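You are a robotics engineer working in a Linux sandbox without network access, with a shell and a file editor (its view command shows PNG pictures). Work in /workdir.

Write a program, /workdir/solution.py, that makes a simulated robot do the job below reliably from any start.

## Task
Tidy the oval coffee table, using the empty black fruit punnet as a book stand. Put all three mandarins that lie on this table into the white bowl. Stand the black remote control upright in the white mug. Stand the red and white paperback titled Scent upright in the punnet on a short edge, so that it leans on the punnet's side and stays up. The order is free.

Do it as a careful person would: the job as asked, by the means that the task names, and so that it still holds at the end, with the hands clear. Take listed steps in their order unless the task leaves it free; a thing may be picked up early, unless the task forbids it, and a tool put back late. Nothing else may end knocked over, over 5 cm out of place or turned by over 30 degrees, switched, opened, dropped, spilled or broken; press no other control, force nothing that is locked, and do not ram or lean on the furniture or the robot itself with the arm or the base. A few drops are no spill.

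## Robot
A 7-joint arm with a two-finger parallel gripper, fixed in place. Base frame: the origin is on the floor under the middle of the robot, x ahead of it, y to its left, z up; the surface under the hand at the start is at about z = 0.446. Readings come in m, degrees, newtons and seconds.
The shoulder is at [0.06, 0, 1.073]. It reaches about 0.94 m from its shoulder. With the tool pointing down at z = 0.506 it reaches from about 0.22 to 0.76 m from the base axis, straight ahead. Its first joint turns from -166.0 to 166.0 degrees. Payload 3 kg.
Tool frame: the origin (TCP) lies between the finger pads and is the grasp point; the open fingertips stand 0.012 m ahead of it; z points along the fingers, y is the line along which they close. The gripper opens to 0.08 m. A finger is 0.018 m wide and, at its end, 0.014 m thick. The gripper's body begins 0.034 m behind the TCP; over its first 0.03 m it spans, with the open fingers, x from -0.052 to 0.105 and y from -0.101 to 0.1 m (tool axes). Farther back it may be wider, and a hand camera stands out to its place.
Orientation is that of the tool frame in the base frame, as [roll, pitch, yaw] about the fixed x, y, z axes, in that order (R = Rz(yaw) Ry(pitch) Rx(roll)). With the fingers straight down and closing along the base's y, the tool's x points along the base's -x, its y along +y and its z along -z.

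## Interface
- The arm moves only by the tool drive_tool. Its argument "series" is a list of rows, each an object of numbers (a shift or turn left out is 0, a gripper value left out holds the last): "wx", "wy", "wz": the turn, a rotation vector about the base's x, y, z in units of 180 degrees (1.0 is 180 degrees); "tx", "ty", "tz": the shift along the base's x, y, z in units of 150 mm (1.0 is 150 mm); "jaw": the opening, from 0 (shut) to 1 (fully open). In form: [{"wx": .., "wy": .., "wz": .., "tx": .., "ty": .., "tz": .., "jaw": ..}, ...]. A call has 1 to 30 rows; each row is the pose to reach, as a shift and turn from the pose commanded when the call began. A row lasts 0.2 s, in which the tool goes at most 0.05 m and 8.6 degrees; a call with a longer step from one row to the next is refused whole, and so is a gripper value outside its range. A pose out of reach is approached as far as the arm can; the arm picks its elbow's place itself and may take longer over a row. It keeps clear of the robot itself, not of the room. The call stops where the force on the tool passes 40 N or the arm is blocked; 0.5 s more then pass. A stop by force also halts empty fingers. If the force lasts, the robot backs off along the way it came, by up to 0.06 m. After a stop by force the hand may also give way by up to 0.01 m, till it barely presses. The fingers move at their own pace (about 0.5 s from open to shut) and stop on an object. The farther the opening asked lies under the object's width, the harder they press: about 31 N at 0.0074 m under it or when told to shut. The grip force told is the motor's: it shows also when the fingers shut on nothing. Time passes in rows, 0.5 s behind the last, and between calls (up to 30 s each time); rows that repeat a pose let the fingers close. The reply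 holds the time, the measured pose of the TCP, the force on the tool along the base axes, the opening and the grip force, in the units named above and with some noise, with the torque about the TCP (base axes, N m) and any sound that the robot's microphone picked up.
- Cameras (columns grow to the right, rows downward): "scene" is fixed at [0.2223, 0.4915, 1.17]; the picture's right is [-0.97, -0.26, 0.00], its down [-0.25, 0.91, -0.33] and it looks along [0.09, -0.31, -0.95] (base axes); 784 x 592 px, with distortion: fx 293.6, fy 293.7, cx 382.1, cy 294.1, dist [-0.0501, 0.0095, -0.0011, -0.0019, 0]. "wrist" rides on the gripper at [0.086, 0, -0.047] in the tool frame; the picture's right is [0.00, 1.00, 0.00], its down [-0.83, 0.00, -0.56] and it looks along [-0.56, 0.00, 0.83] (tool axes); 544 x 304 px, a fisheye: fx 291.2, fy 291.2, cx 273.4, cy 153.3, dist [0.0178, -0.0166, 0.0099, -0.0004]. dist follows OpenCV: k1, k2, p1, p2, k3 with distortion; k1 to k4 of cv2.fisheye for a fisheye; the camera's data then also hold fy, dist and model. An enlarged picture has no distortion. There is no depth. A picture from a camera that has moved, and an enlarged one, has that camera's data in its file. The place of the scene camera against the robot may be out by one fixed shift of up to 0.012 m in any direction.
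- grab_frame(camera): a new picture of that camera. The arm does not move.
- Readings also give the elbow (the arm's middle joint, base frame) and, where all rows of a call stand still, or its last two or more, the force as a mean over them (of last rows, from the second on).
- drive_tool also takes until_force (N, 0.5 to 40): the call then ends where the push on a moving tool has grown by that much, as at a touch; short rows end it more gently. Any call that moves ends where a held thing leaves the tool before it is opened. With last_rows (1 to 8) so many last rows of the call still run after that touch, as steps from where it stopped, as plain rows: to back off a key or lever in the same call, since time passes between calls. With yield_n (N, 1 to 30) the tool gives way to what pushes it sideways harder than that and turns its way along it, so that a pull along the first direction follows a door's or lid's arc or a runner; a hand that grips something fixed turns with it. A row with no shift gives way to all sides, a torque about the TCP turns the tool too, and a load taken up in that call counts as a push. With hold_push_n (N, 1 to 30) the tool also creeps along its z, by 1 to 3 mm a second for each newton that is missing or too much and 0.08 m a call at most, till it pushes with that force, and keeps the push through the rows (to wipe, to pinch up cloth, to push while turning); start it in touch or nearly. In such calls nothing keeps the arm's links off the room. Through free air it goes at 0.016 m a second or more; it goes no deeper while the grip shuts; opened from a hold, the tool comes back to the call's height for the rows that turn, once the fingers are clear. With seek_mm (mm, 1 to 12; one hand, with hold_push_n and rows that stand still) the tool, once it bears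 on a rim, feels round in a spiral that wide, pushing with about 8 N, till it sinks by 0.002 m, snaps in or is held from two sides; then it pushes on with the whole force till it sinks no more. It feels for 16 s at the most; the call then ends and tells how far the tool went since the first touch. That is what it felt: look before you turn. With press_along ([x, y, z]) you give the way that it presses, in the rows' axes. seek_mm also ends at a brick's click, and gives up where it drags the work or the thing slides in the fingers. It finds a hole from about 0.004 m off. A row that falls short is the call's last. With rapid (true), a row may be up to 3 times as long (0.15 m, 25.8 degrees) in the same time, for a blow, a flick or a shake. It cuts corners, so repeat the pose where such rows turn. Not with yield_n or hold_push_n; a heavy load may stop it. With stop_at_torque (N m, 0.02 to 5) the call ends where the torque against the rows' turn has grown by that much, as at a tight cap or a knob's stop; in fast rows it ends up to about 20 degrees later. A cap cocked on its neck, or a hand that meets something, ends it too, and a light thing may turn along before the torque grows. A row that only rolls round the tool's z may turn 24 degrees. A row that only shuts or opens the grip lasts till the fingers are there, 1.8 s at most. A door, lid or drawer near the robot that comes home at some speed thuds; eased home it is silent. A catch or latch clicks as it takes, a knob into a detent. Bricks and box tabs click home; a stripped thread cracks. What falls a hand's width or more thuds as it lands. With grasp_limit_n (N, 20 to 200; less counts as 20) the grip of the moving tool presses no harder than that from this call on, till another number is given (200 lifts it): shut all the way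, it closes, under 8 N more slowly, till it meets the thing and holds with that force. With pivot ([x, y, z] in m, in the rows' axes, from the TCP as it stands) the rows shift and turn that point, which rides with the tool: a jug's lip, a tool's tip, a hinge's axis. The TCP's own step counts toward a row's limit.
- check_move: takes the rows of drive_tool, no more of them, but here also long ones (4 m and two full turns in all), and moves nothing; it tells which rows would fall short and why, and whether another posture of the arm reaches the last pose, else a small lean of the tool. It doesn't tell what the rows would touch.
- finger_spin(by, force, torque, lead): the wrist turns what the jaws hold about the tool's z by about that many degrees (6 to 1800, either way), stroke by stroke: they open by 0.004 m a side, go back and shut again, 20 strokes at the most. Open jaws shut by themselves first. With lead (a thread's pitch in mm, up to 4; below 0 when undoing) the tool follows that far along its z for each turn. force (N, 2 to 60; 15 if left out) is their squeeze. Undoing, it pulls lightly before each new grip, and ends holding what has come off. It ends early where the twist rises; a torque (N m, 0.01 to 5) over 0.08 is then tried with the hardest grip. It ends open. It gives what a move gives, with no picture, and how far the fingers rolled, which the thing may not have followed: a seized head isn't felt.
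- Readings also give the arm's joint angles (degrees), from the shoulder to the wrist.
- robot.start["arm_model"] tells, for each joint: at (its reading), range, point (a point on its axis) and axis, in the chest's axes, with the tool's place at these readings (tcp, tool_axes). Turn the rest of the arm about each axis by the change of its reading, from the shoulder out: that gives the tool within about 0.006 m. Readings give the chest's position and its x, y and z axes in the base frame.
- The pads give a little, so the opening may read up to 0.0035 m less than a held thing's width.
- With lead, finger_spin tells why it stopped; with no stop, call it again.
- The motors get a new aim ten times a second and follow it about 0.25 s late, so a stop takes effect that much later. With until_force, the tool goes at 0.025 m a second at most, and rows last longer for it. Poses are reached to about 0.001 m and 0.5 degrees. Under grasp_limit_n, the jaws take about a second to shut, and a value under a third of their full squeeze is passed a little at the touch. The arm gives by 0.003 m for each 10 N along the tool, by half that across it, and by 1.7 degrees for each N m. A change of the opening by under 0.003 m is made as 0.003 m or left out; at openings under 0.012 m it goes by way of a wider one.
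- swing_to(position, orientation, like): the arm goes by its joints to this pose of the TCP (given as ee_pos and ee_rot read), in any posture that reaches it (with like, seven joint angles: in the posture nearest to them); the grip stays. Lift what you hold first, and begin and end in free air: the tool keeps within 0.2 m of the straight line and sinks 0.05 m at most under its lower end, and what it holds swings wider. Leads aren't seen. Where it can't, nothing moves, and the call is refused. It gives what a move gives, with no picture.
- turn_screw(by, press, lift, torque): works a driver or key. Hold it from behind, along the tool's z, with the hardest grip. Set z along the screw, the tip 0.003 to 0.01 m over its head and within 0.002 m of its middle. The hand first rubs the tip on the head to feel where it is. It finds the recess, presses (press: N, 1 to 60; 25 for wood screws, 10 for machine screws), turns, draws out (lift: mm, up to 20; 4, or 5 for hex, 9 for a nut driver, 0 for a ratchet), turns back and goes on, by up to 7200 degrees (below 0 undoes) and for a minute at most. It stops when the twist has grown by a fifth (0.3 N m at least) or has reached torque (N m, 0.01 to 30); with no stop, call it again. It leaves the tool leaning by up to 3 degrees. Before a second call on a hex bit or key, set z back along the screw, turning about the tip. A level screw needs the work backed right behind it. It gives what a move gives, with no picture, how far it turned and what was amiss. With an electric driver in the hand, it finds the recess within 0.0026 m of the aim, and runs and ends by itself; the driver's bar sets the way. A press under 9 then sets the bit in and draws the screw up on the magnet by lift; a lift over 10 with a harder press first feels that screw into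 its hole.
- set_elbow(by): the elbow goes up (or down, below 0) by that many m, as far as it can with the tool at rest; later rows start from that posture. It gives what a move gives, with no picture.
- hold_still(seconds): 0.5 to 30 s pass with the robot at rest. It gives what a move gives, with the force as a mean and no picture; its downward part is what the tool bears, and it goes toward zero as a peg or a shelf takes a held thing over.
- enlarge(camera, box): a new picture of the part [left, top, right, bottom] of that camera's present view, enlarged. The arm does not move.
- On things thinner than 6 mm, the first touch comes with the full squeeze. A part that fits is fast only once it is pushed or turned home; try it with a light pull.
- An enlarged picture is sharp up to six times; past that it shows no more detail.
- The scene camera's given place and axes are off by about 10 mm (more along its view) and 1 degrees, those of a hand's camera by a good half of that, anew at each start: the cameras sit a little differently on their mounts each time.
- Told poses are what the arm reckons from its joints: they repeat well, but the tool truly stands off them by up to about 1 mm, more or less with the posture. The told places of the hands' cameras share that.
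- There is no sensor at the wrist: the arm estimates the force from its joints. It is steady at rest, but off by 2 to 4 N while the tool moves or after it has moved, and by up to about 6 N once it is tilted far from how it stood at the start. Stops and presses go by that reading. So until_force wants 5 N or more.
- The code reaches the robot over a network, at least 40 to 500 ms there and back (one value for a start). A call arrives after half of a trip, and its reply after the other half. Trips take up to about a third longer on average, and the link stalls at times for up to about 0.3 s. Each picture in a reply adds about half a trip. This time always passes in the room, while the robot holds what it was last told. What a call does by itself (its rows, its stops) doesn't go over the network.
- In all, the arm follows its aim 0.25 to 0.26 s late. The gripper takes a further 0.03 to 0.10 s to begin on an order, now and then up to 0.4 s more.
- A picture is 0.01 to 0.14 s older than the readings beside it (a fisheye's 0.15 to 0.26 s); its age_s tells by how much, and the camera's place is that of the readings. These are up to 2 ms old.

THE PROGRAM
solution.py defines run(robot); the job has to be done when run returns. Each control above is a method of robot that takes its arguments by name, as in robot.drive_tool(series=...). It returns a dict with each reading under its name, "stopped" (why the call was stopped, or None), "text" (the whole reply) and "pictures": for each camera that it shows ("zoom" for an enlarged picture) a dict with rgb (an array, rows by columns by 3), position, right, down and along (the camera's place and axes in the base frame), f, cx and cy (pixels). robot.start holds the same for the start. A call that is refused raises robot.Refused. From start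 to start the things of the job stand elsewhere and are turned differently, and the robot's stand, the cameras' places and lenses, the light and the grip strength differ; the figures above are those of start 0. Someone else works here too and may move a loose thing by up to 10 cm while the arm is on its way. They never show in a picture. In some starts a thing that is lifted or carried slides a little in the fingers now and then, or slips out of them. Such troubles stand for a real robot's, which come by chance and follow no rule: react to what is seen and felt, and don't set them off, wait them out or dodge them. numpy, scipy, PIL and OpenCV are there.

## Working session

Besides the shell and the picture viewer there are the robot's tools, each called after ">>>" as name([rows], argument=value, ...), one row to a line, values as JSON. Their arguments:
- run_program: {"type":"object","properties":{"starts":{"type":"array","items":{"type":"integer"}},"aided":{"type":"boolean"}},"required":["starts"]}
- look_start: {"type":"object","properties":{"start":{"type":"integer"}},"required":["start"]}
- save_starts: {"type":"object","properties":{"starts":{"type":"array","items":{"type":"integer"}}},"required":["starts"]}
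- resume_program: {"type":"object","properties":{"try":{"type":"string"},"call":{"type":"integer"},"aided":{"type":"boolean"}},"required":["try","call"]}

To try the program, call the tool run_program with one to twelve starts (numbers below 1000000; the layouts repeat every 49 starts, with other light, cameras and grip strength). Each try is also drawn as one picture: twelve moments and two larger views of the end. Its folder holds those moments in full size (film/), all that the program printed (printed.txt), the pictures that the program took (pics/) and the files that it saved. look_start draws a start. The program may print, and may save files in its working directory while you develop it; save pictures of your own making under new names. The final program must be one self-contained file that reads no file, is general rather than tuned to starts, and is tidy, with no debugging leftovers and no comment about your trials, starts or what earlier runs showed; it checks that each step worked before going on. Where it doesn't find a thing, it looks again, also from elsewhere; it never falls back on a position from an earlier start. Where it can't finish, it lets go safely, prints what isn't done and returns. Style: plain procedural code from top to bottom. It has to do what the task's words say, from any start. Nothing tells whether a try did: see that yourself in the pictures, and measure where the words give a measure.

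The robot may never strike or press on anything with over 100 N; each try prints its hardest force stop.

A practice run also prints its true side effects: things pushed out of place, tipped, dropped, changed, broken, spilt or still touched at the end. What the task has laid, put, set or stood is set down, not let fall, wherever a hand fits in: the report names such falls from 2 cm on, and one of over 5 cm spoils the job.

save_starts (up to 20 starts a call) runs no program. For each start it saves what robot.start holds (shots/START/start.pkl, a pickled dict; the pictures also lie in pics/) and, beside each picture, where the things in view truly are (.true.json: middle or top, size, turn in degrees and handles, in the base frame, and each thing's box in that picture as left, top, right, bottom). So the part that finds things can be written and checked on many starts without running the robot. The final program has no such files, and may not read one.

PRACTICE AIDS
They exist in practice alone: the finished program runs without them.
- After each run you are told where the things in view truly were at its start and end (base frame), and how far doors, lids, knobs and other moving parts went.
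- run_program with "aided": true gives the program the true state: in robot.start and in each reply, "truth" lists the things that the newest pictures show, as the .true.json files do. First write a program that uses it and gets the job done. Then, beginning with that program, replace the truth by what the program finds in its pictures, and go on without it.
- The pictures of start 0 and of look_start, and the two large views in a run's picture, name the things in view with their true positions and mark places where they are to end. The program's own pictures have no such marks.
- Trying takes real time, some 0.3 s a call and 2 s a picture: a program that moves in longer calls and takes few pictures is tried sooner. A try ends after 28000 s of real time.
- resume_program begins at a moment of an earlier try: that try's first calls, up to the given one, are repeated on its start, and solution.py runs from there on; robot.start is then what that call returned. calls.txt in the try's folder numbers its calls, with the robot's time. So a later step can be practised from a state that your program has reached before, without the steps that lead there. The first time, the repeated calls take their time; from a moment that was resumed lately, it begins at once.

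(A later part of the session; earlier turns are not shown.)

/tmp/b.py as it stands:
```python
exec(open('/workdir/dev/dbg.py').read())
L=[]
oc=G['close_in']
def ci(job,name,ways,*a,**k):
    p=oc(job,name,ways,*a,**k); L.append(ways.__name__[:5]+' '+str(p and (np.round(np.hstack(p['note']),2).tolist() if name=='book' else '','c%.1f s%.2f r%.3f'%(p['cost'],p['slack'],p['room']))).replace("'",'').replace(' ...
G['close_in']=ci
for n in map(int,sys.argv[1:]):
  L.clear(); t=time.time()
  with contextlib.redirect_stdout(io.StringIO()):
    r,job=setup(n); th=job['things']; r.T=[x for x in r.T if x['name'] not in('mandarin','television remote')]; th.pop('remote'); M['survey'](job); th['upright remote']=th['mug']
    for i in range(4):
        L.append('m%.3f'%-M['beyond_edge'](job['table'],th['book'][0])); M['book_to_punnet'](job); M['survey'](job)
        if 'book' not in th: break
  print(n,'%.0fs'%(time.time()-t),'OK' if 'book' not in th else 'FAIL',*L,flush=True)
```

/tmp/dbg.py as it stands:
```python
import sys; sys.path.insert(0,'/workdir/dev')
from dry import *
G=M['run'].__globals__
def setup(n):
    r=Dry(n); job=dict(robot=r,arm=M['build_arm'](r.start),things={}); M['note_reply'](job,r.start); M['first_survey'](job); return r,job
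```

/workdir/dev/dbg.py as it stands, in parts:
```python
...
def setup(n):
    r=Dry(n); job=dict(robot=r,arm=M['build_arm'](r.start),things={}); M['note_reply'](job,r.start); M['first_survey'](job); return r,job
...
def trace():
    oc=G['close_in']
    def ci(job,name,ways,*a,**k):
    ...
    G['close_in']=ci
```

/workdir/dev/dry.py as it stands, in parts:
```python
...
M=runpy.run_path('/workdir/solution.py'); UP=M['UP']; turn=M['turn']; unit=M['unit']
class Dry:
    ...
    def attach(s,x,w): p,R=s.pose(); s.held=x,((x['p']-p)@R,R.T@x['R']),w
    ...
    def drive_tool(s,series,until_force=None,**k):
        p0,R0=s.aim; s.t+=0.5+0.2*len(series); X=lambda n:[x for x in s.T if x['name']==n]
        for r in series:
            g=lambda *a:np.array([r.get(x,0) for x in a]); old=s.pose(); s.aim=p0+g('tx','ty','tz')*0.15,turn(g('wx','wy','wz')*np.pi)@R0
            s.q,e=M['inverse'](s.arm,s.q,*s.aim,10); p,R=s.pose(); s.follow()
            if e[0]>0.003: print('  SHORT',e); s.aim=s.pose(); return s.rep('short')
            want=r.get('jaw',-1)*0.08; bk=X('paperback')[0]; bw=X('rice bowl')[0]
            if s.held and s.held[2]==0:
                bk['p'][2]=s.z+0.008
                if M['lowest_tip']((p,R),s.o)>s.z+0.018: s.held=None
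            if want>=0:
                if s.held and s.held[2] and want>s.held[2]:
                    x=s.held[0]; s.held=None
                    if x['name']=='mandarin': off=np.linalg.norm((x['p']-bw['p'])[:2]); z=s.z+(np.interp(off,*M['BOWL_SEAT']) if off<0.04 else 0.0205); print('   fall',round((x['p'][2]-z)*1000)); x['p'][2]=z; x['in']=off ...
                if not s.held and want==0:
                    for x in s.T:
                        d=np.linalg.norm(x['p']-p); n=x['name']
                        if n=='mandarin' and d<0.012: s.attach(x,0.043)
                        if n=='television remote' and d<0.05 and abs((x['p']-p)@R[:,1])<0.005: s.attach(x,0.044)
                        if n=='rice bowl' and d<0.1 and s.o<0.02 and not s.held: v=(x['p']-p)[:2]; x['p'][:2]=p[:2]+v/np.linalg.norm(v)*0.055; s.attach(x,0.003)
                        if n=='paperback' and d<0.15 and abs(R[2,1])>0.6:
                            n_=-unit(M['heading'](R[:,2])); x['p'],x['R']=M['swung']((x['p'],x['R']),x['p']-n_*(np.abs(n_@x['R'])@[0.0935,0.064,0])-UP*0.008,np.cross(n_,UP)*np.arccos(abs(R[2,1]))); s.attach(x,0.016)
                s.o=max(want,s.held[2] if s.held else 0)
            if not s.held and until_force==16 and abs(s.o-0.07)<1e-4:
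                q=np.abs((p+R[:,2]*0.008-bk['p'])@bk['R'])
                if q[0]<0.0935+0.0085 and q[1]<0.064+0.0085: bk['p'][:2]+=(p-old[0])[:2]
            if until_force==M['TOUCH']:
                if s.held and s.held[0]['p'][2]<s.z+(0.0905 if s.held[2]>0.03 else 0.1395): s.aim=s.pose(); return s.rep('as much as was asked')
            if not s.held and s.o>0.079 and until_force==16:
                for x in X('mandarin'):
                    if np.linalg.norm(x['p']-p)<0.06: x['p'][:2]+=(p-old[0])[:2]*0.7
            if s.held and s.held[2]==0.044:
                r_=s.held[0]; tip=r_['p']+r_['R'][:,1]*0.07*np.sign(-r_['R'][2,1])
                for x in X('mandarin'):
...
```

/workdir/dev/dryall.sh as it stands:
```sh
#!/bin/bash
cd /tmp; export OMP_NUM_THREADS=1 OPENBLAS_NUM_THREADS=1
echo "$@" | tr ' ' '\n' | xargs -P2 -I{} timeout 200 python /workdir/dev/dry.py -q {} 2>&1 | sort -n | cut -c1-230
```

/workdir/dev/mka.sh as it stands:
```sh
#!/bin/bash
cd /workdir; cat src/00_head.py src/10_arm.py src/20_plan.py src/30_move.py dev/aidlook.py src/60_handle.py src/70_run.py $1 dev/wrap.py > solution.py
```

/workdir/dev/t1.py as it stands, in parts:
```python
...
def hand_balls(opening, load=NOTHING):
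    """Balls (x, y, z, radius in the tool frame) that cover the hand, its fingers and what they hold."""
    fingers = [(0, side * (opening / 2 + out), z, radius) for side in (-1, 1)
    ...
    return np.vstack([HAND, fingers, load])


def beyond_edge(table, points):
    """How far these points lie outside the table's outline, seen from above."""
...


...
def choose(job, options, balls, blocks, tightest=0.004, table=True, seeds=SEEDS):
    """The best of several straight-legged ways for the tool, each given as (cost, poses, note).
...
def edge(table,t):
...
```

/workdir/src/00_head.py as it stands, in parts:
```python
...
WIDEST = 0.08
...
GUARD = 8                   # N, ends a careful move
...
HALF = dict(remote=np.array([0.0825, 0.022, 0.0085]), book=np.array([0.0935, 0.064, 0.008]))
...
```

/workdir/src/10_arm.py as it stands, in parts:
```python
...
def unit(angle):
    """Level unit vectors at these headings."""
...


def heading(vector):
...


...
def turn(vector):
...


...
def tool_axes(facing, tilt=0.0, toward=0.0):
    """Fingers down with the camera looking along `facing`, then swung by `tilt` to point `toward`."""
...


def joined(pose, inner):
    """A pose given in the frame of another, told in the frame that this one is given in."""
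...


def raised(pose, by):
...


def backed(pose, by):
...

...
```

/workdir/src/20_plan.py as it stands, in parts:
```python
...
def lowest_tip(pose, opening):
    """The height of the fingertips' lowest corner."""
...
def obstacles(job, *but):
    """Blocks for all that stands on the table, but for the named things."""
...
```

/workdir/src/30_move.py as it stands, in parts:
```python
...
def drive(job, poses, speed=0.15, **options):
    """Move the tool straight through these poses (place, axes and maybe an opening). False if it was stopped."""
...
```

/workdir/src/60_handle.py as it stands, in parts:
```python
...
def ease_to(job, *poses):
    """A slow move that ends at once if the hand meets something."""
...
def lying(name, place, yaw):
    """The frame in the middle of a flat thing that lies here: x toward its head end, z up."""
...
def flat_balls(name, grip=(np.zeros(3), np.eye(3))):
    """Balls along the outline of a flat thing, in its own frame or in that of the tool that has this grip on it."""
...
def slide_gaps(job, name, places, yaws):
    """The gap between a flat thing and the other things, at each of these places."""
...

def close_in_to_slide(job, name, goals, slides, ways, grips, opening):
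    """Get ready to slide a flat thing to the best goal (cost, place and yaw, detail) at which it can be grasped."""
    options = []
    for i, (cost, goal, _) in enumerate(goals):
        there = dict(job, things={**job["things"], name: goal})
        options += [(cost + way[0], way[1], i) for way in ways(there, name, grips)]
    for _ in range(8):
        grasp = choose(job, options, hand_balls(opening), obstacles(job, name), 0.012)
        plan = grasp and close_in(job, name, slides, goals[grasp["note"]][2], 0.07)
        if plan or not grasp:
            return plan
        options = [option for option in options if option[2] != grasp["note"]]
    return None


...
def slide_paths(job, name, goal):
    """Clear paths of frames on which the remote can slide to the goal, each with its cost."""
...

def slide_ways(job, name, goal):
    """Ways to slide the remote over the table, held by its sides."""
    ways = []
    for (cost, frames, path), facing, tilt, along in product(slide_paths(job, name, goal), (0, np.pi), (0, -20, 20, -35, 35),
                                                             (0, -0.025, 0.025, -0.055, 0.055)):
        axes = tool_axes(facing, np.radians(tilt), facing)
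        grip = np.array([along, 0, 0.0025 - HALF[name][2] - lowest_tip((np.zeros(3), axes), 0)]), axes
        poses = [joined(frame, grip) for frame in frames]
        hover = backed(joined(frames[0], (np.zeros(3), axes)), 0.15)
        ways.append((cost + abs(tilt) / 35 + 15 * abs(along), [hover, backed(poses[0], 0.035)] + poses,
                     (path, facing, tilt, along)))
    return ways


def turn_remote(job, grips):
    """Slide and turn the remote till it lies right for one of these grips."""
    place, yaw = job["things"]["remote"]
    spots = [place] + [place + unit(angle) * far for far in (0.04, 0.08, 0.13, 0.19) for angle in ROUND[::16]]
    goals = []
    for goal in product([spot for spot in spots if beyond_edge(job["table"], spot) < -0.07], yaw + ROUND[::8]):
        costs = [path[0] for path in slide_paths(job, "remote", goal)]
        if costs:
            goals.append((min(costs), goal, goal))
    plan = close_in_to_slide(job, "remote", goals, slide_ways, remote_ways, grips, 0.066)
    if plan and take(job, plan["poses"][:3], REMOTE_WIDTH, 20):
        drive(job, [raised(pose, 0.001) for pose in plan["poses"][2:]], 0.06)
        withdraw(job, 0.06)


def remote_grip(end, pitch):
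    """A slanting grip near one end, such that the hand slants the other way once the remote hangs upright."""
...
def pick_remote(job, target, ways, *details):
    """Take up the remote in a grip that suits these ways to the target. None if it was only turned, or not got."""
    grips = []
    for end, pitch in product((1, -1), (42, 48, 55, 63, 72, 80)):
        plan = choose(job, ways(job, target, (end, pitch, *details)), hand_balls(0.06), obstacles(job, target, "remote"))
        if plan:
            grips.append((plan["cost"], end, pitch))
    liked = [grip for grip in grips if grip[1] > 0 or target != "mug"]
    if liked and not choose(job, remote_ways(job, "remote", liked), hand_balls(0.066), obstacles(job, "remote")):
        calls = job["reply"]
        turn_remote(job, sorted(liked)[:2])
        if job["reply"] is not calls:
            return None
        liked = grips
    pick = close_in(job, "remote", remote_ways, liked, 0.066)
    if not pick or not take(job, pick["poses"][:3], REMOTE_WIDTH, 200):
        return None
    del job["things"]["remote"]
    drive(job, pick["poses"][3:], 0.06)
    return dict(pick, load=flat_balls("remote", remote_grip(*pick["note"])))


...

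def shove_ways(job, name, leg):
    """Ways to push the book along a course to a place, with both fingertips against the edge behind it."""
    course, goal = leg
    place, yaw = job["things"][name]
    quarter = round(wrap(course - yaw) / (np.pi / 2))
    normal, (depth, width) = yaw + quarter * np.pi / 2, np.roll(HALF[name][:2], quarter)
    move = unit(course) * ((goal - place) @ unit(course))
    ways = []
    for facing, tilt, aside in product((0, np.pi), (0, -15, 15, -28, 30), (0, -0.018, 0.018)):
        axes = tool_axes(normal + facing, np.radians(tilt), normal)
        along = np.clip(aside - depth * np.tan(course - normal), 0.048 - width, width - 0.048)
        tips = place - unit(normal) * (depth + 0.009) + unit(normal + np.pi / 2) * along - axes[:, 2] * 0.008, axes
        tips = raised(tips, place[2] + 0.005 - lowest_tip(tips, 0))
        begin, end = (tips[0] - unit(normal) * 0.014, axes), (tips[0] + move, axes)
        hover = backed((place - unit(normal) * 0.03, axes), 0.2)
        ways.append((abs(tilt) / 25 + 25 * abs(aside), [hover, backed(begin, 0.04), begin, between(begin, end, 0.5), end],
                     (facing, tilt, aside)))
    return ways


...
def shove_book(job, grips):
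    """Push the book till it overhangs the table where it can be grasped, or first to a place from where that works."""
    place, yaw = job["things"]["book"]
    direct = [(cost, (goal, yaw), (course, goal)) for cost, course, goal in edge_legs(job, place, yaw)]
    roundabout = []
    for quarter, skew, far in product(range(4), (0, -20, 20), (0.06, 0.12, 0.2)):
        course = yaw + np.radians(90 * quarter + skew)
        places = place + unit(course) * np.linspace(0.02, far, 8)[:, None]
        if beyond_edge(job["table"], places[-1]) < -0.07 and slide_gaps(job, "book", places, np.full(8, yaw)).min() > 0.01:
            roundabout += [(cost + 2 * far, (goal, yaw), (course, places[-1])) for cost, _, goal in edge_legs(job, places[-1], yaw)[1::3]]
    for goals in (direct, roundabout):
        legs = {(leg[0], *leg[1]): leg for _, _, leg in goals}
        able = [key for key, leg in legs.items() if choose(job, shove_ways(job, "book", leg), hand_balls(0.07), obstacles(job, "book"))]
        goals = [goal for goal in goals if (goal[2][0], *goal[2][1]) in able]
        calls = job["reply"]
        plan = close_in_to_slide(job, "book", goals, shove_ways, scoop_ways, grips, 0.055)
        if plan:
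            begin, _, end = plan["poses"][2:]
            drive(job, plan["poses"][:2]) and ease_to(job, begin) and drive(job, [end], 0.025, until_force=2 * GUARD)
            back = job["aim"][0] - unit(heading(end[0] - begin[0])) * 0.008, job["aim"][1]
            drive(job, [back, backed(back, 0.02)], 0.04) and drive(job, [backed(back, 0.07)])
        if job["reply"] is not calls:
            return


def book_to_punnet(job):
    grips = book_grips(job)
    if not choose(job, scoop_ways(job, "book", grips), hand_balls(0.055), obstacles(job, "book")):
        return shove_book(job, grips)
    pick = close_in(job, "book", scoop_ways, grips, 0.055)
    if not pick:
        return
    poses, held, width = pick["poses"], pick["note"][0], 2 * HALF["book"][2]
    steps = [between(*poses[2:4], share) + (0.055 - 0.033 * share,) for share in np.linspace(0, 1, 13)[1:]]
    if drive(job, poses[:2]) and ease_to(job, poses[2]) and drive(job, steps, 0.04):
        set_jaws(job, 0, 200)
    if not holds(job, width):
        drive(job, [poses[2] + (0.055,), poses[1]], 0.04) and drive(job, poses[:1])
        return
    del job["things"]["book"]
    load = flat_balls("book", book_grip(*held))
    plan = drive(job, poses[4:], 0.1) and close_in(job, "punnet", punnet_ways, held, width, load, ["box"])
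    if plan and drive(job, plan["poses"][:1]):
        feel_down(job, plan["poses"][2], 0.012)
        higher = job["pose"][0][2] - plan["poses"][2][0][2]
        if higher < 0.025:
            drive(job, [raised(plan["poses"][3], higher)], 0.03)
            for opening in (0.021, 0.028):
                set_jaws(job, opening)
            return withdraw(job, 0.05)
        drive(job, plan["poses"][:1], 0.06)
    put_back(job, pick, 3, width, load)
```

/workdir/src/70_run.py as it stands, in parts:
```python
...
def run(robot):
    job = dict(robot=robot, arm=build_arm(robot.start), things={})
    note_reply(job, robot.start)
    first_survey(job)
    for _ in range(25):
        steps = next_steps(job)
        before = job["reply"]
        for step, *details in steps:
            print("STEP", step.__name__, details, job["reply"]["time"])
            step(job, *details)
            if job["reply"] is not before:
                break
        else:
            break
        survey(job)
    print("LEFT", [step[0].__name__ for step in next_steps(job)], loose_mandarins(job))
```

View /workdir/view/a.png

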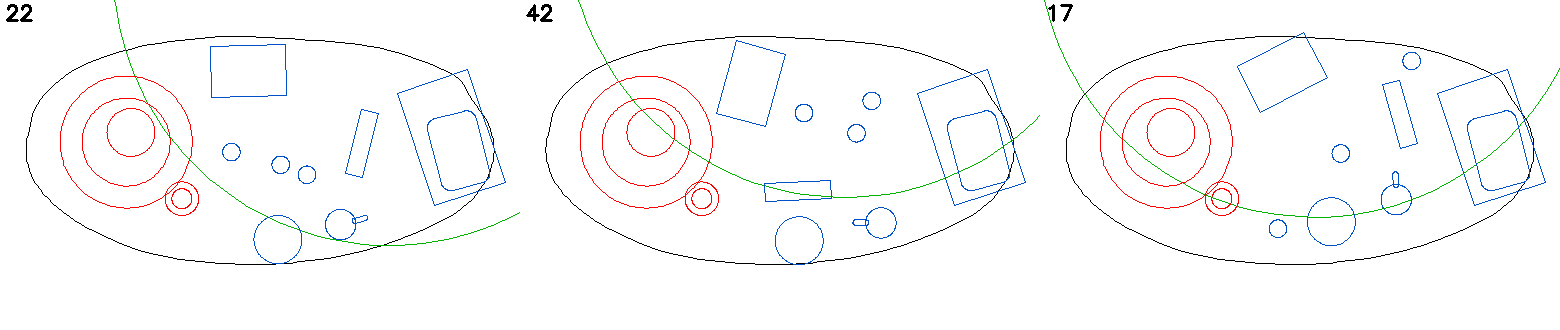

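```bash
cd /workdir; python - <<'E'
s=open('src/60_handle.py').read()
a=s.index('def shove_ways'); b=s.index('def book_to_punnet')
s=s[:a]+'''def shove_path(job, lie, leg):
    """Places and yaws of the book on a push: (edge, skew, bend) so far, or till its middle is that near the table's edge."""
    (quarter, skew, bend), far, margin = leg
    yaws = lie[1] + bend * np.arange(0, far, 0.002)
    places = lie[0] + np.cumsum(unit(yaws + np.radians(90 * quarter + skew)) * 0.002, 0)
    end = np.argmax(np.append(beyond_edge(job["table"], places) > -margin, True))
    return places[:end], yaws[:end]


def shove_ways(job, name, leg):
    """Ways to push the book with both fingertips against one of its edges."""
    quarter, skew, bend = leg[0]
    places, yaws = shove_path(job, job["things"][name], leg)
    if len(places) < 2:
        return []
    frames = [lying(name, places[i], yaws[i]) for i in np.linspace(0, len(places) - 1, 7).astype(int)]
    normal, (depth, width) = quarter * np.pi / 2, np.roll(HALF[name][:2], quarter)
    ways = []
    for facing, tilt, aside in product((0, np.pi), (0, -15, 15, -28, 30), (0, -0.016, 0.016)):
        along = aside - depth * np.tan(np.radians(skew)) - 0.008 * bend
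        if abs(along) < width - 0.046:
            axes = tool_axes(normal + facing, np.radians(tilt), normal)
            tips = unit(normal + np.pi / 2) * along - unit(normal) * (depth + 0.009) - axes[:, 2] * 0.008, axes
            tips = raised(tips, 0.005 - HALF[name][2] - lowest_tip(tips, 0))
            begin = joined(frames[0], (tips[0] - unit(normal) * 0.015, axes))
            hover = backed(joined(frames[0], (-unit(normal) * 0.03, axes)), 0.2)
            ways.append((abs(tilt) / 25 + 25 * abs(aside),
                         [hover, backed(begin, 0.04), begin] + [joined(frame, tips) for frame in frames], (facing, tilt, aside)))
    return ways


def shoves(job, lie, stops):
    """Clear pushes (cost, where the book then lies, leg) for each of these stops (cost, length, margin)."""
    found = []
    for style, (cost, far, margin) in product(product(range(4), (0, -10, 10, -20, 20), (0, -4, 4)), stops):
        places, yaws = shove_path(job, lie, (style, far, margin))
        at_edge = len(places) < far / 0.002 - 1
        if len(places) > 2 and at_edge == (margin < 0.06):
            gap = slide_gaps(job, "book", places[::5], yaws[::5])
            if gap.min() > min(gap[0], 0.012) - 0.002:
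                cost += abs(style[1]) / 25 + abs(style[2]) / 10 + 0.004 * len(places)
                found.append((cost, (places[-1], yaws[-1]), (style, far, margin)))
    return found


def shove_book(job, grips):
    """Push the book till it overhangs the table where it can be grasped, or first to a place from where that works."""
    overhangs = [(0, 0.3, 0.056), (0.2, 0.3, 0.047), (0.8, 0.3, 0.039)]
    detours = [(0, far, 0.065) for far in (0.07, 0.16)]
    for stops in (overhangs, detours):
        goals = [goal for goal in shoves(job, job["things"]["book"], stops)
                 if choose(job, shove_ways(job, "book", goal[2]), hand_balls(0.07), obstacles(job, "book"))]
        if stops is detours:
            goals = [(cost + then[0], then[1], leg) for cost, lie, leg in goals for then in shoves(job, lie, overhangs[1:2])[::2]]
        calls = job["reply"]
        plan = close_in_to_slide(job, "book", goals, shove_ways, scoop_ways, grips, 0.055)
        if plan:
            poses = plan["poses"]
            drive(job, poses[:2]) and ease_to(job, poses[2]) and drive(job, poses[3:], 0.025, until_force=2 * GUARD)
            back = job["aim"][0] + unit(heading(poses[-3][0] - poses[-1][0])) * 0.008, job["aim"][1]
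            drive(job, [back, backed(back, 0.02)], 0.04) and drive(job, [backed(back, 0.07)])
        if job["reply"] is not calls:
            return


'''+s[b:]
a=s.index('def slide_ways'); b=s.index('def turn_remote')
s=s[:a]+'''def slide_ways(job, name, goal):
    """Ways to slide the remote over the table, held by its sides; for more reach, the far finger draws it in."""
    ways = []
    for (cost, frames, path), facing, tilt, along, (roll, short) in product(
            slide_paths(job, name, goal), (0, np.pi), (0, -20, 20, -35, 35), (0, -0.03, 0.03, -0.065, 0.065),
            ((0, 0), (0.13, -0.014), (-0.13, 0.014))):
        axes = turn(np.array([roll, 0, 0])) @ tool_axes(facing, np.radians(tilt), facing)
        grip = np.array([along, short, 0.0025 - HALF[name][2] - lowest_tip((np.zeros(3), axes), WIDEST)]), axes
        poses = [joined(frame, grip) for frame in frames]
        hover = backed(joined(frames[0], (np.zeros(3), axes)), 0.15)
        ways.append((cost + abs(tilt) / 35 + 15 * abs(along) + 20 * abs(roll), [hover, backed(poses[0], 0.035)] + poses,
                     (path, facing, tilt, along, roll)))
    return ways


'''+s[b:]
s=s.replace('''def close_in_to_slide(job, name, goals, slides, ways, grips, opening):''','''def close_in_to_slide(job, name, goals, slides, ways, grips, opening):''').replace('grasp = choose(job, options, hand_balls(opening), obstacles(job, name), 0.012)','grasp = choose(job, options, hand_balls(0.06), obstacles(job, name), 0.012)').replace('goals[grasp["note"]][2], 0.07)','goals[grasp["note"]][2], opening)').replace("slide_ways, remote_ways, grips, 0.066)","slide_ways, remote_ways, grips, WIDEST)").replace("shove_ways, scoop_ways, grips, 0.055)","shove_ways, scoop_ways, grips, 0.07)")
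open('src/60_handle.py','w').write(s)
s=open('dev/dry.py').read()
s=s.replace("if q[0]<0.0935+0.0085 and q[1]<0.064+0.0085: bk['p'][:2]+=(p-old[0])[:2]","if q[0]<0.0935+0.0095 and q[1]<0.064+0.0095: s.attach(bk,0)")
s=s.replace("        p0,R0=s.aim;","        if s.held and s.held[2]==0: s.held=None\n        p0,R0=s.aim;")
s=s.replace("if n=='television remote' and d<0.05 and abs((x['p']-p)@R[:,1])<0.005:","if n=='television remote' and d<0.072 and abs((x['p']-p)@R[:,1])<0.017:")
open('dev/dry.py','w').write(s)
E
bash dev/mka.sh; cd /tmp; export OMP_NUM_THREADS=1 OPENBLAS_NUM_THREADS=1; cp b.py /workdir/dev/drybook.py; echo 22 33 41 10 16 17 23 39 46 26 | timeout 570 xargs -P2 -n5 python b.py 2>&1 | sort -n | cut -c1-200; bash /workdir/dev/dryall.sh 42 26
```

```text
10 11s OK m0.141 shove ([3.14,0,0.0],c0.2s0.29r0.051) m0.065 scoop ([-1,1,-0.05,-42,0.49],c2.3s0.21r0.060) punne (,c-0.5s0.51r0.069)
16 11s OK m0.097 shove ([0,0,-0.02],c0.8s0.23r0.043) m0.052 scoop ([1,-1,-0.05,0,0.63],c1.4s0.17r0.067) punne (,c-0.5s0.76r0.087)
17 13s OK m0.090 shove ([3.14,15,0.02],c1.0s0.28r0.060) m0.040 scoop ([-1,-1,0.05,84,0.49],c4.6s0.00r0.017) punne (,c-0.1s0.19r0.081)
22 35s OK m0.086 shove ([0,0,0],c0.0s0.21r0.070) m0.269 shove ([3.14,0,-0.02],c1.5s0.17r0.044) m0.052 scoop ([1,-1,-0.05,0,0.49],c1.3s0.17r0.059) punne (,c-0.5s0.41r0.077)
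23 12s OK m0.178 shove ([3.14,0,0.0],c0.0s0.29r0.075) m0.045 scoop ([1,-1,-0.05,-14,0.49],c2.2s0.17r0.067) punne (,c-0.5s0.36r0.068)
26 6s OK m0.242 shove ([0,-28,0],c3.2s0.21r0.019) m0.055 scoop ([-1,-1,0,14,0.49],c3.0s0.19r0.067) punne (,c-0.5s0.85r0.087)
33 31s OK m0.220 shove ([0,-28,0.02],c2.7s0.17r0.038) m0.202 shove ([0,-15,0.02],c1.4s0.30r0.045) m0.059 scoop ([1,1,0.05,14,0.63],c2.3s0.29r0.035) punne (,c-0.2s0.51r0.069)
39 11s OK m0.092 shove ([0,-15,0],c0.9s0.24r0.048) m0.042 scoop ([1,-1,-0.05,-28,0.49],c2.0s0.16r0.067) punne (,c-0.5s0.26r0.067)
41 38s OK m0.198 shove ([0,-28,0.02],c2.2s0.15r0.051) m0.162 shove ([3.14,0,0.0],c0.3s0.14r0.075) m0.062 scoop ([-1,1,-0.05,-28,0.35],c3.3s0.00r0.043) punne (,c-0.5s0.58r0.068)
46 12s OK m0.072 shove ([3.14,0,-0.02],c0.4s0.28r0.061) m0.049 scoop ([-1,-1,-0.05,-14,0.49],c2.5s0.15r0.067) punne (,c-0.5s0.54r0.059)
26 147s T714 mandl mandl 14 mandl mandl 12 mandl hookn raken mandl hookn raken mandl hookn raken mandl hookn raken mandl hookn raken mandl hookn raken mandl hookn raken mandl hookn raken mandl hookn raken mandl hookn raken mandl h
42 33s T306 pulll remog pulll pulll mandl 14 mandl 6 mandl 10 pushk pushk remog pushk bookt pushk bookt pushk LEFT ['push_bowl_back'] []
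```

```bash
cd /tmp; export OMP_NUM_THREADS=1 OPENBLAS_NUM_THREADS=1; python - <<'E' &
exec(open('/workdir/dev/dbg.py').read()); trace()
r,job=setup(26); th=job['things']
for i in range(3):
    M['rake_mandarin'](job,'mandarin 1'); M['survey'](job)
E
python /workdir/dev/dry.py 42 25 > o.txt; wait; grep -A1 -E "pull|push" o.txt | grep state | sed 's/.*e bowl//' | cut -c1-60
```

```text
  close_in remote remote_ways ((-1, 80), 'c3.92 slack 0.21 room 0.058 gap 0.043')
  close_in mandarin 1 rake_ways None
   state {'0': [-84, -146, 20], '1': [146, -62, 20], '2': [-278, -372, 20]} [('e bowl', [0.593, 0.417], -56, 0), ('remote', [0.285, 0.227], 60, 0), ('erback', [0.563, 0.062], -126, 0)]
  close_in remote remote_ways ((-1, 80), 'c3.77 slack 0.28 room 0.067 gap 0.043')
  close_in mandarin 1 rake_ways None
   state {'0': [-84, -146, 20], '1': [146, -62, 20], '2': [-278, -372, 20]} [('e bowl', [0.593, 0.417], -56, 0), ('remote', [0.285, 0.227], 60, 0), ('erback', [0.563, 0.062], -126, 0)]
  close_in remote remote_ways ((-1, 80), 'c3.77 slack 0.28 room 0.067 gap 0.043')
  close_in mandarin 1 rake_ways None
   state {'0': [-84, -146, 20], '1': [146, -62, 20], '2': [-278, -372, 20]} [('e bowl', [0.593, 0.417], -56, 0), ('remote', [0.285, 0.227], 60, 0), ('erback', [0.563, 0.062], -126, 0)]
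', [0.748, -0.195], 78, 0), ('remote', [0.738, -0.09], 121, 
', [0.74, -0.193], 78, 0), ('remote', [0.738, -0.09], 121, 0
', [0.842, -0.163], 78, 0), ('remote', [0.738, -0.09], 121, 
', [0.621, 0.434], -100, 0), ('remote', [0.423, 0.334], 74, 
', [0.696, 0.456], -100, 0), ('remote', [0.423, 0.334], 74, 
```

```bash
cd /workdir; python - <<'E'
s=open('src/60_handle.py').read()
s=s.replace('''        plan = choose(job, ways(job, target, (end, pitch, *details)), hand_balls(0.06), obstacles(job, target, "remote"))''','''        balls = hand_balls(0.06, flat_balls("remote", remote_grip(end, pitch)))
        plan = choose(job, ways(job, target, (end, pitch, *details)), balls, obstacles(job, target, "remote"), 0.007)''')
open('src/60_handle.py','w').write(s)
s=open('src/70_run.py').read()
s=s.replace("for _ in range(25):","for _ in range(14):")
open('src/70_run.py','w').write(s)
E
bash dev/mka.sh; (bash dev/dryall.sh $(seq 0 48) > /tmp/dall.txt 2>&1 &)
```

```text
(no output)
```

>>> run_program(starts=[24,22,42,1], aided=true)

```text
start 24: the program ran to its end; ended at 530 s after 334 calls; force stops 0; side effects: none; picture: runs/019_start24/film.png
truly, at the start (base frame, m): mandarin middle [0.753, 0.339, 0.475], turned 119.0 degrees; rice bowl middle [0.59, 0.466, 0.483], turned 20.0 degrees; mandarin middle [0.569, 0.277, 0.475], turned -113.0 degrees; television remote middle [0.46, 0.341, 0.463], turned 136.0 degrees; mug middle [0.37, 0.492, 0.501], turned -37.0 degrees; paperback middle [0.455, 0.121, 0.463], turned -76.0 degrees; fruit punnet middle [0.194, 0.639, 0.541], turned -121.0 degrees; mandarin middle [0.339, 0.23, 0.475], turned 113.0 degrees; tied tulip bunch middle [0.76, 0.03, 0.672], turned -136.0 degrees; bottle cap middle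 [0.766, 0.231, 0.763], turned 14.0 degrees; flower vase middle [0.738, 0.019, 0.553], turned -136.0 degrees
truly, at the end (base frame, m): mandarin middle [0.562, 0.454, 0.504], turned 162.0 degrees; rice bowl middle [0.589, 0.465, 0.483], turned 19.0 degrees; mandarin middle [0.597, 0.448, 0.483], turned -31.0 degrees; television remote middle [0.281, 0.276, 0.464], turned 76.0 degrees; mug middle [0.37, 0.492, 0.501], turned -37.0 degrees; paperback middle [0.455, 0.121, 0.463], turned -76.0 degrees; fruit punnet middle [0.194, 0.639, 0.541], turned -121.0 degrees; mandarin middle [0.581, 0.489, 0.489], turned 138.0 degrees; bottle cap middle [0.766, 0.231, 0.763], turned 14.0 degrees; tied tulip bunch middle [0.76, 0.03, 0.672], turned -136.0 degrees; wine bottle middle [0.766, 0.231, 0.611], turned 14.0 degrees
truly, parts that move: remote channel down button slides from 0 (shut) to 2 (open) mm: -0 at the start, -0 to -0 on the way, -0 at the end; remote channel up button slides from 0 (shut) to 2 (open) mm: -0 at the start, -0 to -0 on the way, -0 at the end; remote volume down button slides from 0 (shut) to 2 (open) mm: -0 at the start, -0 to -0 on the way, -0 at the end; remote volume up button slides from 0 (shut) to 2 (open) mm: -0 at the start, -0 to -0 on the way, -0 at the end; remote power button slides from 0 (shut) to 2 (open) mm: -0 at the start, -0 to -0 on the way, -0 at the end; remote mute button slides from 0 (shut) to 2 (open) mm: -0 at the start, -0 to -0 on the way, -0 at the end

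STEP rake_mandarin ['mandarin 0'] 167.1
   state {'0': [59, -177, 20], '1': [3, -18, 27], '2': [-10, 24, 34]} [('e bowl', [0.589, 0.465], 19.0, 0), ('remote', [0.281, 0.276], 76.0, 0), ('erback', [0.455, 0.121], -76.0, 0)]
STEP mandarin_to_bowl ['mandarin 0'] 237.5
   in hand mandarin [-1.  0.  4.] 35 [0.594, 0.668] 0.0428
   state {'0': [-27, -11, 49], '1': [8, -17, 28], '2': [-8, 24, 34]} [('e bowl', [0.589, 0.465], 19.0, 0), ('remote', [0.281, 0.276], 76.0, 0), ('erback', [0.455, 0.121], -76.0, 0)]
STEP remote_to_mug [] 276.7
A swing was refused: it found no way there; nothing moved
   state {'0': [-27, -11, 49], '1': [8, -17, 28], '2': [-8, 24, 34]} [('e bowl', [0.589, 0.465], 19.0, 0), ('remote', [0.281, 0.276], 76.0, 0), ('erback', [0.455, 0.121], -76.0, 0)]
STEP remote_to_mug [] 305.3
   state {'0': [-27, -11, 49], '1': [8, -17, 28], '2': [-8, 24, 34]} [('e bowl', [0.589, 0.465], 19.0, 0), ('remote', [0.281, 0.276], 76.0, 0), ('erback', [0.455, 0.121], -76.0, 0)]
STEP remote_to_mug [] 333.4
   state {'0': [-27, -11, 49], '1': [8, -17, 28], '2': [-8, 24, 34]} [('e bowl', [0.589, 0.465], 19.0, 0), ('remote', [0.281, 0.276], 76.0, 0), ('erback', [0.455, 0.121], -76.0, 0)]
STEP remote_to_mug [] 362.5
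   state {'0': [-27, -11, 49], '1': [8, -17, 28], '2': [-8, 24, 34]} [('e bowl', [0.589, 0.465], 19.0, 0), ('remote', [0.281, 0.276], 76.0, 0), ('erback', [0.455, 0.121], -76.0, 0)]
STEP remote_to_mug [] 390.0
   state {'0': [-27, -11, 49], '1': [8, -17, 28], '2': [-8, 24, 34]} [('e bowl', [0.589, 0.465], 19.0, 0), ('remote', [0.281, 0.276], 76.0, 0), ('erback', [0.455, 0.121], -76.0, 0)]
STEP remote_to_mug [] 418.0
   state {'0': [-27, -11, 49], '1': [8, -17, 28], '2': [-8, 24, 34]} [('e bowl', [0.589, 0.465], 19.0, 0), ('remote', [0.281, 0.276], 76.0, 0), ('erback', [0.455, 0.121], -76.0, 0)]
STEP remote_to_mug [] 445.8
   state {'0': [-27, -11, 49], '1': [8, -17, 28], '2': [-8, 24, 34]} [('e bowl', [0.589, 0.465], 19.0, 0), ('remote', [0.281, 0.276], 76.0, 0), ('erback', [0.455, 0.121], -76.0, 0)]
STEP remote_to_mug [] 473.3
   state {'0': [-27, -11, 49], '1': [8, -17, 28], '2': [-8, 24, 34]} [('e bowl', [0.589, 0.465], 19.0, 0), ('remote', [0.281, 0.276], 76.0, 0), ('erback', [0.455, 0.121], -76.0, 0)]
STEP remote_to_mug [] 501.6
   state {'0': [-27, -11, 49], '1': [8, -17, 28], '2': [-8, 24, 34]} [('e bowl', [0.589, 0.465], 19.0, 0), ('remote', [0.281, 0.276], 76.0, 0), ('erback', [0.455, 0.121], -76.0, 0)]
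LEFT ['remote_to_mug', 'book_to_punnet'] []

start 22: the program ran to its end; ended at 390 s after 231 calls; force stops 0; side effects: none; picture: runs/019_start22/film.png
truly, at the start (base frame, m): mandarin middle [0.58, 0.205, 0.473], turned -56.0 degrees; rice bowl middle [0.704, 0.345, 0.481], turned -132.0 degrees; mandarin middle [0.655, 0.102, 0.473], turned -130.0 degrees; television remote middle [0.389, 0.293, 0.462], turned -53.0 degrees; mug middle [0.545, 0.422, 0.499], turned 156.0 degrees; paperback middle [0.493, -0.028, 0.461], turned 142.0 degrees; fruit punnet middle [0.214, 0.46, 0.539], turned -115.0 degrees; mandarin middle [0.545, 0.266, 0.473], turned -155.0 degrees; remote channel down button middle [0.399, 0.287, 0.472], slid to -0.0 (shut 0.0, open 0.002); remote channel up button middle [0.418, 0.302, 0.472], slid to -0.0 (shut 0.0, open 0.002); remote volume down button middle [0.386, 0.305, 0.472], slid to -0.0 (shut 0.0, open 0.002); remote volume up button middle [0.405, 0.319, 0.472], slid to -0.0 (shut 0.0, open 0.002); remote mute button middle [0.447, 0.323, 0.472], slid to -0.0 (shut 0.0, open 0.002); remote power button middle [0.433, 0.341, 0.472], slid to -0.0 (shut 0.0, open 0.002); bottle cap middle [0.827, 0.118, 0.762], turned 20.0 degrees
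truly, at the end (base frame, m): mandarin middle [0.706, 0.319, 0.493], turned -125.0 degrees; rice bowl middle [0.683, 0.333, 0.481], turned -134.0 degrees; mandarin middle [0.687, 0.361, 0.498], turned -13.0 degrees; television remote middle [0.56, 0.415, 0.541], turned 0.0 degrees; mug middle [0.545, 0.422, 0.499], turned 156.0 degrees; paperback middle [0.263, 0.44, 0.592], turned 155.0 degrees; fruit punnet middle [0.214, 0.46, 0.539], turned -115.0 degrees; mandarin middle [0.665, 0.33, 0.48], turned -102.0 degrees; bottle cap middle [0.827, 0.118, 0.762], turned 20.0 degrees; tied tulip bunch middle [0.843, -0.083, 0.67], turned -130.0 degrees; wine bottle middle [0.827, 0.118, 0.61], turned 20.0 degrees
truly, parts that move: remote channel down button slides from 0 (shut) to 2 (open) mm: -0 at the start, -0 to -0 on the way, -0 at the end; remote channel up button slides from 0 (shut) to 2 (open) mm: -0 at the start, -0 to -0 on the way, -0 at the end; remote volume down button slides from 0 (shut) to 2 (open) mm: -0 at the start, -0 to -0 on the way, -0 at the end; remote volume up button slides from 0 (shut) to 2 (open) mm: -0 at the start, -0 to -0 on the way, -0 at the end; remote mute button slides from 0 (shut) to 2 (open) mm: -0 at the start, -0 to -0 on the way, -0 at the end; remote power button slides from 0 (shut) to 2 (open) mm: -0 at the start, -0 to -0 on the way, -0 at the end
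STEP pull_bowl [np.float64(0.024)] 32.4
   state {'0': [-103, -128, 20], '1': [-28, -231, 20], '2': [-138, -67, 20]} [('e bowl', [0.683, 0.333], -134.0, 0), ('remote', [0.389, 0.293], -53.0, 0), ('erback', [0.493, -0.028], 142.0, 0)]
STEP mandarin_to_bowl ['mandarin 2'] 63.2
   in hand mandarin [ 0. -1.  4.] 34 [0.596, 0.661] 0.0415
   state {'0': [-103, -128, 20], '1': [-28, -231, 20], '2': [-15, -5, 26]} [('e bowl', [0.683, 0.333], -134.0, 0), ('remote', [0.389, 0.293], -53.0, 0), ('erback', [0.493, -0.028], 142.0, 0)]
STEP mandarin_to_bowl ['mandarin 0'] 101.4
   in hand mandarin [-1.  0.  4.] 13 [0.594, 0.652] 0.0428
   state {'0': [24, -14, 40], '1': [-28, -231, 20], '2': [-17, -2, 27]} [('e bowl', [0.683, 0.333], -134.0, 0), ('remote', [0.389, 0.293], -53.0, 0), ('erback', [0.493, -0.028], 142.0, 0)]
STEP mandarin_to_bowl ['mandarin 1'] 143.8
   in hand mandarin [ 1. -1.  4.] 44 [0.587, 0.658] 0.0434
   state {'0': [23, -14, 40], '1': [4, 28, 45], '2': [-18, -3, 27]} [('e bowl', [0.683, 0.333], -134.0, 0), ('remote', [0.389, 0.293], -53.0, 0), ('erback', [0.493, -0.028], 142.0, 0)]
STEP remote_to_mug [] 182.8
   in hand television remote [44. -1. 14.] 90 [0.578, 0.743] 0.0437
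   state {'0': [23, -14, 40], '1': [4, 28, 45], '2': [-18, -3, 27]} [('e bowl', [0.683, 0.333], -134.0, 0), ('remote', [0.56, 0.415], 0.0, 90), ('erback', [0.493, -0.028], 142.0, 0)]
STEP book_to_punnet [] 229.8
   state {'0': [23, -14, 40], '1': [4, 28, 45], '2': [-18, -3, 27]} [('e bowl', [0.683, 0.333], -134.0, 0), ('remote', [0.56, 0.415], 0.0, 90), ('erback', [0.394, 0.088], 119.0, 0)]
STEP book_to_punnet [] 295.7
   state {'0': [23, -14, 40], '1': [4, 28, 45], '2': [-18, -3, 27]} [('e bowl', [0.683, 0.333], -134.0, 0), ('remote', [0.56, 0.415], 0.0, 90), ('erback', [0.42, -0.017], 94.0, 0)]
STEP book_to_punnet [] 336.1
   in hand paperback [28.  1. 88.] 90 [0.609, 0.796] 0.0161
   state {'0': [23, -14, 40], '1': [4, 28, 45], '2': [-18, -3, 27]} [('e bowl', [0.683, 0.333], -134.0, 0), ('remote', [0.56, 0.415], 0.0, 90), ('erback', [0.263, 0.44], 155.0, 79)]
LEFT [] []

start 42: the program ran to its end; ended at 468 s after 247 calls; force stops 0; side effects: none; picture: runs/019_start42/film.png
truly, at the start (base frame, m): mandarin middle [0.59, 0.019, 0.475], turned 149.0 degrees; rice bowl middle [0.855, -0.131, 0.483], turned 78.0 degrees; mandarin middle [0.536, -0.111, 0.475], turned 34.0 degrees; television remote middle [0.731, -0.13, 0.463], turned -179.0 degrees; mug middle [0.815, 0.059, 0.501], turned -92.0 degrees; paperback middle [0.46, -0.241, 0.463], turned -17.0 degrees; fruit punnet middle [0.641, 0.323, 0.541], turned -167.0 degrees; mandarin middle [0.51, 0.059, 0.475], turned 161.0 degrees
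truly, at the end (base frame, m): mandarin middle [0.813, -0.178, 0.496], turned 154.0 degrees; rice bowl middle [0.839, -0.17, 0.483], turned 74.0 degrees; mandarin middle [0.852, -0.162, 0.481], turned 10.0 degrees; television remote middle [0.816, 0.074, 0.542], turned -30.0 degrees; mug middle [0.815, 0.059, 0.501], turned -92.0 degrees; paperback middle [0.655, 0.272, 0.594], turned 103.0 degrees; fruit punnet middle [0.641, 0.323, 0.541], turned -167.0 degrees; mandarin middle [0.83, -0.14, 0.511], turned 80.0 degrees; bottle cap middle [0.749, -0.371, 0.763], turned -32.0 degrees; tied tulip bunch middle [0.601, -0.507, 0.671], turned 178.0 degrees; wine bottle middle [0.749, -0.371, 0.611], turned -32.0 degrees
truly, parts that move: remote channel down button slides from 0 (shut) to 2 (open) mm: -0 at the start, -0 to -0 on the way, -0 at the end; remote channel up button slides from 0 (shut) to 2 (open) mm: -0 at the start, -0 to -0 on the way, -0 at the end; remote volume down button slides from 0 (shut) to 2 (open) mm: -0 at the start, -0 to -0 on the way, -0 at the end; remote volume up button slides from 0 (shut) to 2 (open) mm: -0 at the start, -0 to -0 on the way, -0 at the end; remote mute button slides from 0 (shut) to 2 (open) mm: -0 at the start, -0 to -0 on the way, -0 at the end; remote power button slides from 0 (shut) to 2 (open) mm: -0 at the start, -0 to -0 on the way, -0 at the end
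STEP pull_bowl [np.float64(0.096)] 37.9
STEP remote_to_mug [] 37.9
   state {'0': [-265, 150, 20], '1': [-319, 20, 20], '2': [-345, 190, 20]} [('e bowl', [0.855, -0.131], 78.0, 0), ('remote', [0.73, -0.08], 121.0, 0), ('erback', [0.46, -0.241], -17.0, 0)]
STEP pull_bowl [np.float64(0.096)] 78.5
   state {'0': [-158, 210, 20], '1': [-212, 80, 20], '2': [-238, 250, 20]} [('e bowl', [0.748, -0.191], 81.0, 0), ('remote', [0.73, -0.08], 121.0, 0), ('erback', [0.46, -0.241], -17.0, 0)]
STEP mandarin_to_bowl ['mandarin 1'] 117.9
   in hand mandarin [ 1. -0.  4.] 31 [0.595, 0.662] 0.0424
   state {'0': [-158, 210, 20], '1': [6, 8, 26], '2': [-238, 250, 20]} [('e bowl', [0.748, -0.191], 81.0, 0), ('remote', [0.73, -0.08], 121.0, 0), ('erback', [0.46, -0.241], -17.0, 0)]
STEP mandarin_to_bowl ['mandarin 0'] 164.0
   in hand mandarin [ 1. -1.  5.] 10 [0.596, 0.651] 0.0422
   state {'0': [-27, -9, 42], '1': [11, 10, 26], '2': [-238, 250, 20]} [('e bowl', [0.748, -0.191], 81.0, 0), ('remote', [0.73, -0.08], 121.0, 0), ('erback', [0.46, -0.241], -17.0, 0)]
STEP mandarin_to_bowl ['mandarin 2'] 211.5
   in hand mandarin [0. 0. 5.] 26 [0.599, 0.661] 0.0407
   state {'0': [-25, -11, 41], '1': [12, 9, 26], '2': [-12, 28, 57]} [('e bowl', [0.747, -0.191], 82.0, 0), ('remote', [0.73, -0.08], 121.0, 0), ('erback', [0.46, -0.241], -17.0, 0)]
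STEP push_bowl_back [] 256.6
   state {'0': [-26, -8, 41], '1': [13, 8, 26], '2': [-9, 30, 56]} [('e bowl', [0.839, -0.17], 74.0, 0), ('remote', [0.73, -0.08], 121.0, 0), ('erback', [0.46, -0.241], -17.0, 0)]
STEP push_bowl_back [] 289.7
STEP remote_to_mug [] 289.7
   in hand television remote [29.  0. 38.] 90 [0.579, 0.744] 0.0437
   state {'0': [-26, -8, 41], '1': [13, 8, 26], '2': [-9, 30, 56]} [('e bowl', [0.839, -0.17], 74.0, 0), ('remote', [0.816, 0.074], -30.0, 90), ('erback', [0.46, -0.241], -17.0, 0)]
STEP push_bowl_back [] 347.2
STEP book_to_punnet [] 347.2
   state {'0': [-26, -8, 41], '1': [13, 8, 26], '2': [-9, 30, 56]} [('e bowl', [0.839, -0.17], 74.0, 0), ('remote', [0.816, 0.074], -30.0, 90), ('erback', [0.399, -0.208], -32.0, 0)]
STEP push_bowl_back [] 395.5
STEP book_to_punnet [] 395.5
   in hand paperback [-70.   1.  56.] 90 [0.613, 0.8] 0.016
   state {'0': [-26, -8, 41], '1': [13, 8, 26], '2': [-9, 30, 56]} [('e bowl', [0.839, -0.17], 74.0, 0), ('remote', [0.816, 0.074], -30.0, 90), ('erback', [0.655, 0.272], 103.0, 102)]
STEP push_bowl_back [] 467.6
LEFT ['push_bowl_back'] []

start 1: the program ran to its end; ended at 420 s after 232 calls; force stops 0; side effects: none; picture: runs/019_start1/film.png
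truly, at the start (base frame, m): mandarin middle [0.481, 0.352, 0.476], turned -93.0 degrees; rice bowl middle [0.536, 0.579, 0.484], turned 103.0 degrees; mandarin middle [0.601, 0.446, 0.476], turned -56.0 degrees; television remote middle [0.376, 0.443, 0.465], turned 45.0 degrees; mug middle [0.414, 0.657, 0.502], turned 45.0 degrees; paperback middle [0.298, 0.272, 0.464], turned -147.0 degrees; fruit punnet middle [0.09, 0.723, 0.542], turned -120.0 degrees; mandarin middle [0.106, 0.385, 0.476], turned -139.0 degrees; remote power button middle [0.323, 0.481, 0.475], slid to -0.0 (shut 0.0, open 0.002); remote mute button middle [0.339, 0.496, 0.475], slid to -0.0 (shut 0.0, open 0.002); remote volume up button middle [0.349, 0.455, 0.475], slid to -0.0 (shut 0.0, open 0.002); remote channel up button middle [0.364, 0.471, 0.475], slid to -0.0 (shut 0.0, open 0.002); remote volume down button middle [0.366, 0.438, 0.475], slid to -0.0 (shut 0.0, open 0.002); remote channel down button middle [0.381, 0.454, 0.475], slid to -0.0 (shut 0.0, open 0.002); cake box middle [0.08, 0.686, 0.477], turned -116.0 degrees
truly, at the end (base frame, m): mandarin middle [0.533, 0.599, 0.493], turned 34.0 degrees; rice bowl middle [0.526, 0.573, 0.484], turned 101.0 degrees; mandarin middle [0.535, 0.555, 0.484], turned 16.0 degrees; television remote middle [0.403, 0.647, 0.544], turned 30.0 degrees; mug middle [0.414, 0.657, 0.502], turned 45.0 degrees; paperback middle [0.046, 0.752, 0.595], turned 150.0 degrees; fruit punnet middle [0.09, 0.723, 0.542], turned -120.0 degrees; mandarin middle [0.499, 0.576, 0.498], turned 97.0 degrees; bottle cap middle [0.67, 0.325, 0.765], turned 15.0 degrees; tied tulip bunch middle [0.667, 0.124, 0.673], turned -135.0 degrees; wine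 bottle middle [0.67, 0.325, 0.613], turned 15.0 degrees
truly, parts that move: remote power button slides from 0 (shut) to 2 (open) mm: -0 at the start, -0 to -0 on the way, -0 at the end; remote mute button slides from 0 (shut) to 2 (open) mm: -0 at the start, -0 to -0 on the way, -0 at the end; remote volume up button slides from 0 (shut) to 2 (open) mm: -0 at the start, -0 to -0 on the way, -0 at the end; remote channel up button slides from 0 (shut) to 2 (open) mm: -0 at the start, -0 to -0 on the way, -0 at the end; remote volume down button slides from 0 (shut) to 2 (open) mm: -0 at the start, -0 to -0 on the way, -0 at the end; remote channel down button slides from 0 (shut) to 2 (open) mm: -0 at the start, -0 to -0 on the way, -0 at the end
STEP pull_bowl [np.float64(0.04000000000000001)] 38.2
   state {'0': [-30, -198, 20], '1': [90, -104, 20], '2': [-405, -165, 20]} [('e bowl', [0.511, 0.55], 104.0, 0), ('remote', [0.376, 0.443], 45.0, 0), ('erback', [0.298, 0.272], -147.0, 0)]
STEP mandarin_to_bowl ['mandarin 1'] 75.2
   in hand mandarin [0. 1. 4.] 29 [0.595, 0.665] 0.0422
   state {'0': [-30, -198, 20], '1': [0, -16, 28], '2': [-405, -165, 20]} [('e bowl', [0.511, 0.55], 104.0, 0), ('remote', [0.376, 0.443], 45.0, 0), ('erback', [0.298, 0.272], -147.0, 0)]
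STEP mandarin_to_bowl ['mandarin 0'] 121.3
   in hand mandarin [ 1. -1.  5.] 50 [0.582, 0.656] 0.0422
   state {'0': [3, 27, 41], '1': [7, -16, 27], '2': [-404, -165, 20]} [('e bowl', [0.51, 0.55], 103.0, 0), ('remote', [0.376, 0.443], 45.0, 0), ('erback', [0.298, 0.272], -147.0, 0)]
STEP mandarin_to_bowl ['mandarin 2'] 166.7
   in hand mandarin [1. 1. 3.] 40 [0.591, 0.662] 0.0428
   state {'0': [6, 26, 37], '1': [10, -17, 28], '2': [-27, 1, 42]} [('e bowl', [0.51, 0.55], 103.0, 0), ('remote', [0.376, 0.443], 45.0, 0), ('erback', [0.298, 0.272], -147.0, 0)]
STEP push_bowl_back [] 211.3
   state {'0': [7, 26, 37], '1': [9, -18, 28], '2': [-27, 3, 42]} [('e bowl', [0.526, 0.573], 101.0, 0), ('remote', [0.376, 0.443], 45.0, 0), ('erback', [0.298, 0.272], -147.0, 0)]
STEP remote_to_mug [] 240.8
   in hand television remote [27. -0. 37.] 90 [0.581, 0.746] 0.0437
   state {'0': [7, 26, 37], '1': [9, -18, 28], '2': [-27, 3, 42]} [('e bowl', [0.526, 0.573], 101.0, 0), ('remote', [0.403, 0.647], 30.0, 90), ('erback', [0.298, 0.272], -147.0, 0)]
STEP book_to_punnet [] 290.7
   state {'0': [7, 26, 37], '1': [9, -18, 28], '2': [-27, 3, 42]} [('e bowl', [0.526, 0.573], 101.0, 0), ('remote', [0.403, 0.647], 30.0, 90), ('erback', [0.416, 0.089], -147.0, 0)]
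STEP book_to_punnet [] 345.6
   in hand paperback [-54.  -0.  72.] 90 [0.614, 0.803] 0.016
   state {'0': [7, 26, 37], '1': [9, -18, 28], '2': [-27, 3, 42]} [('e bowl', [0.526, 0.573], 101.0, 0), ('remote', [0.403, 0.647], 30.0, 90), ('erback', [0.046, 0.752], 150.0, 78)]
LEFT [] []
```

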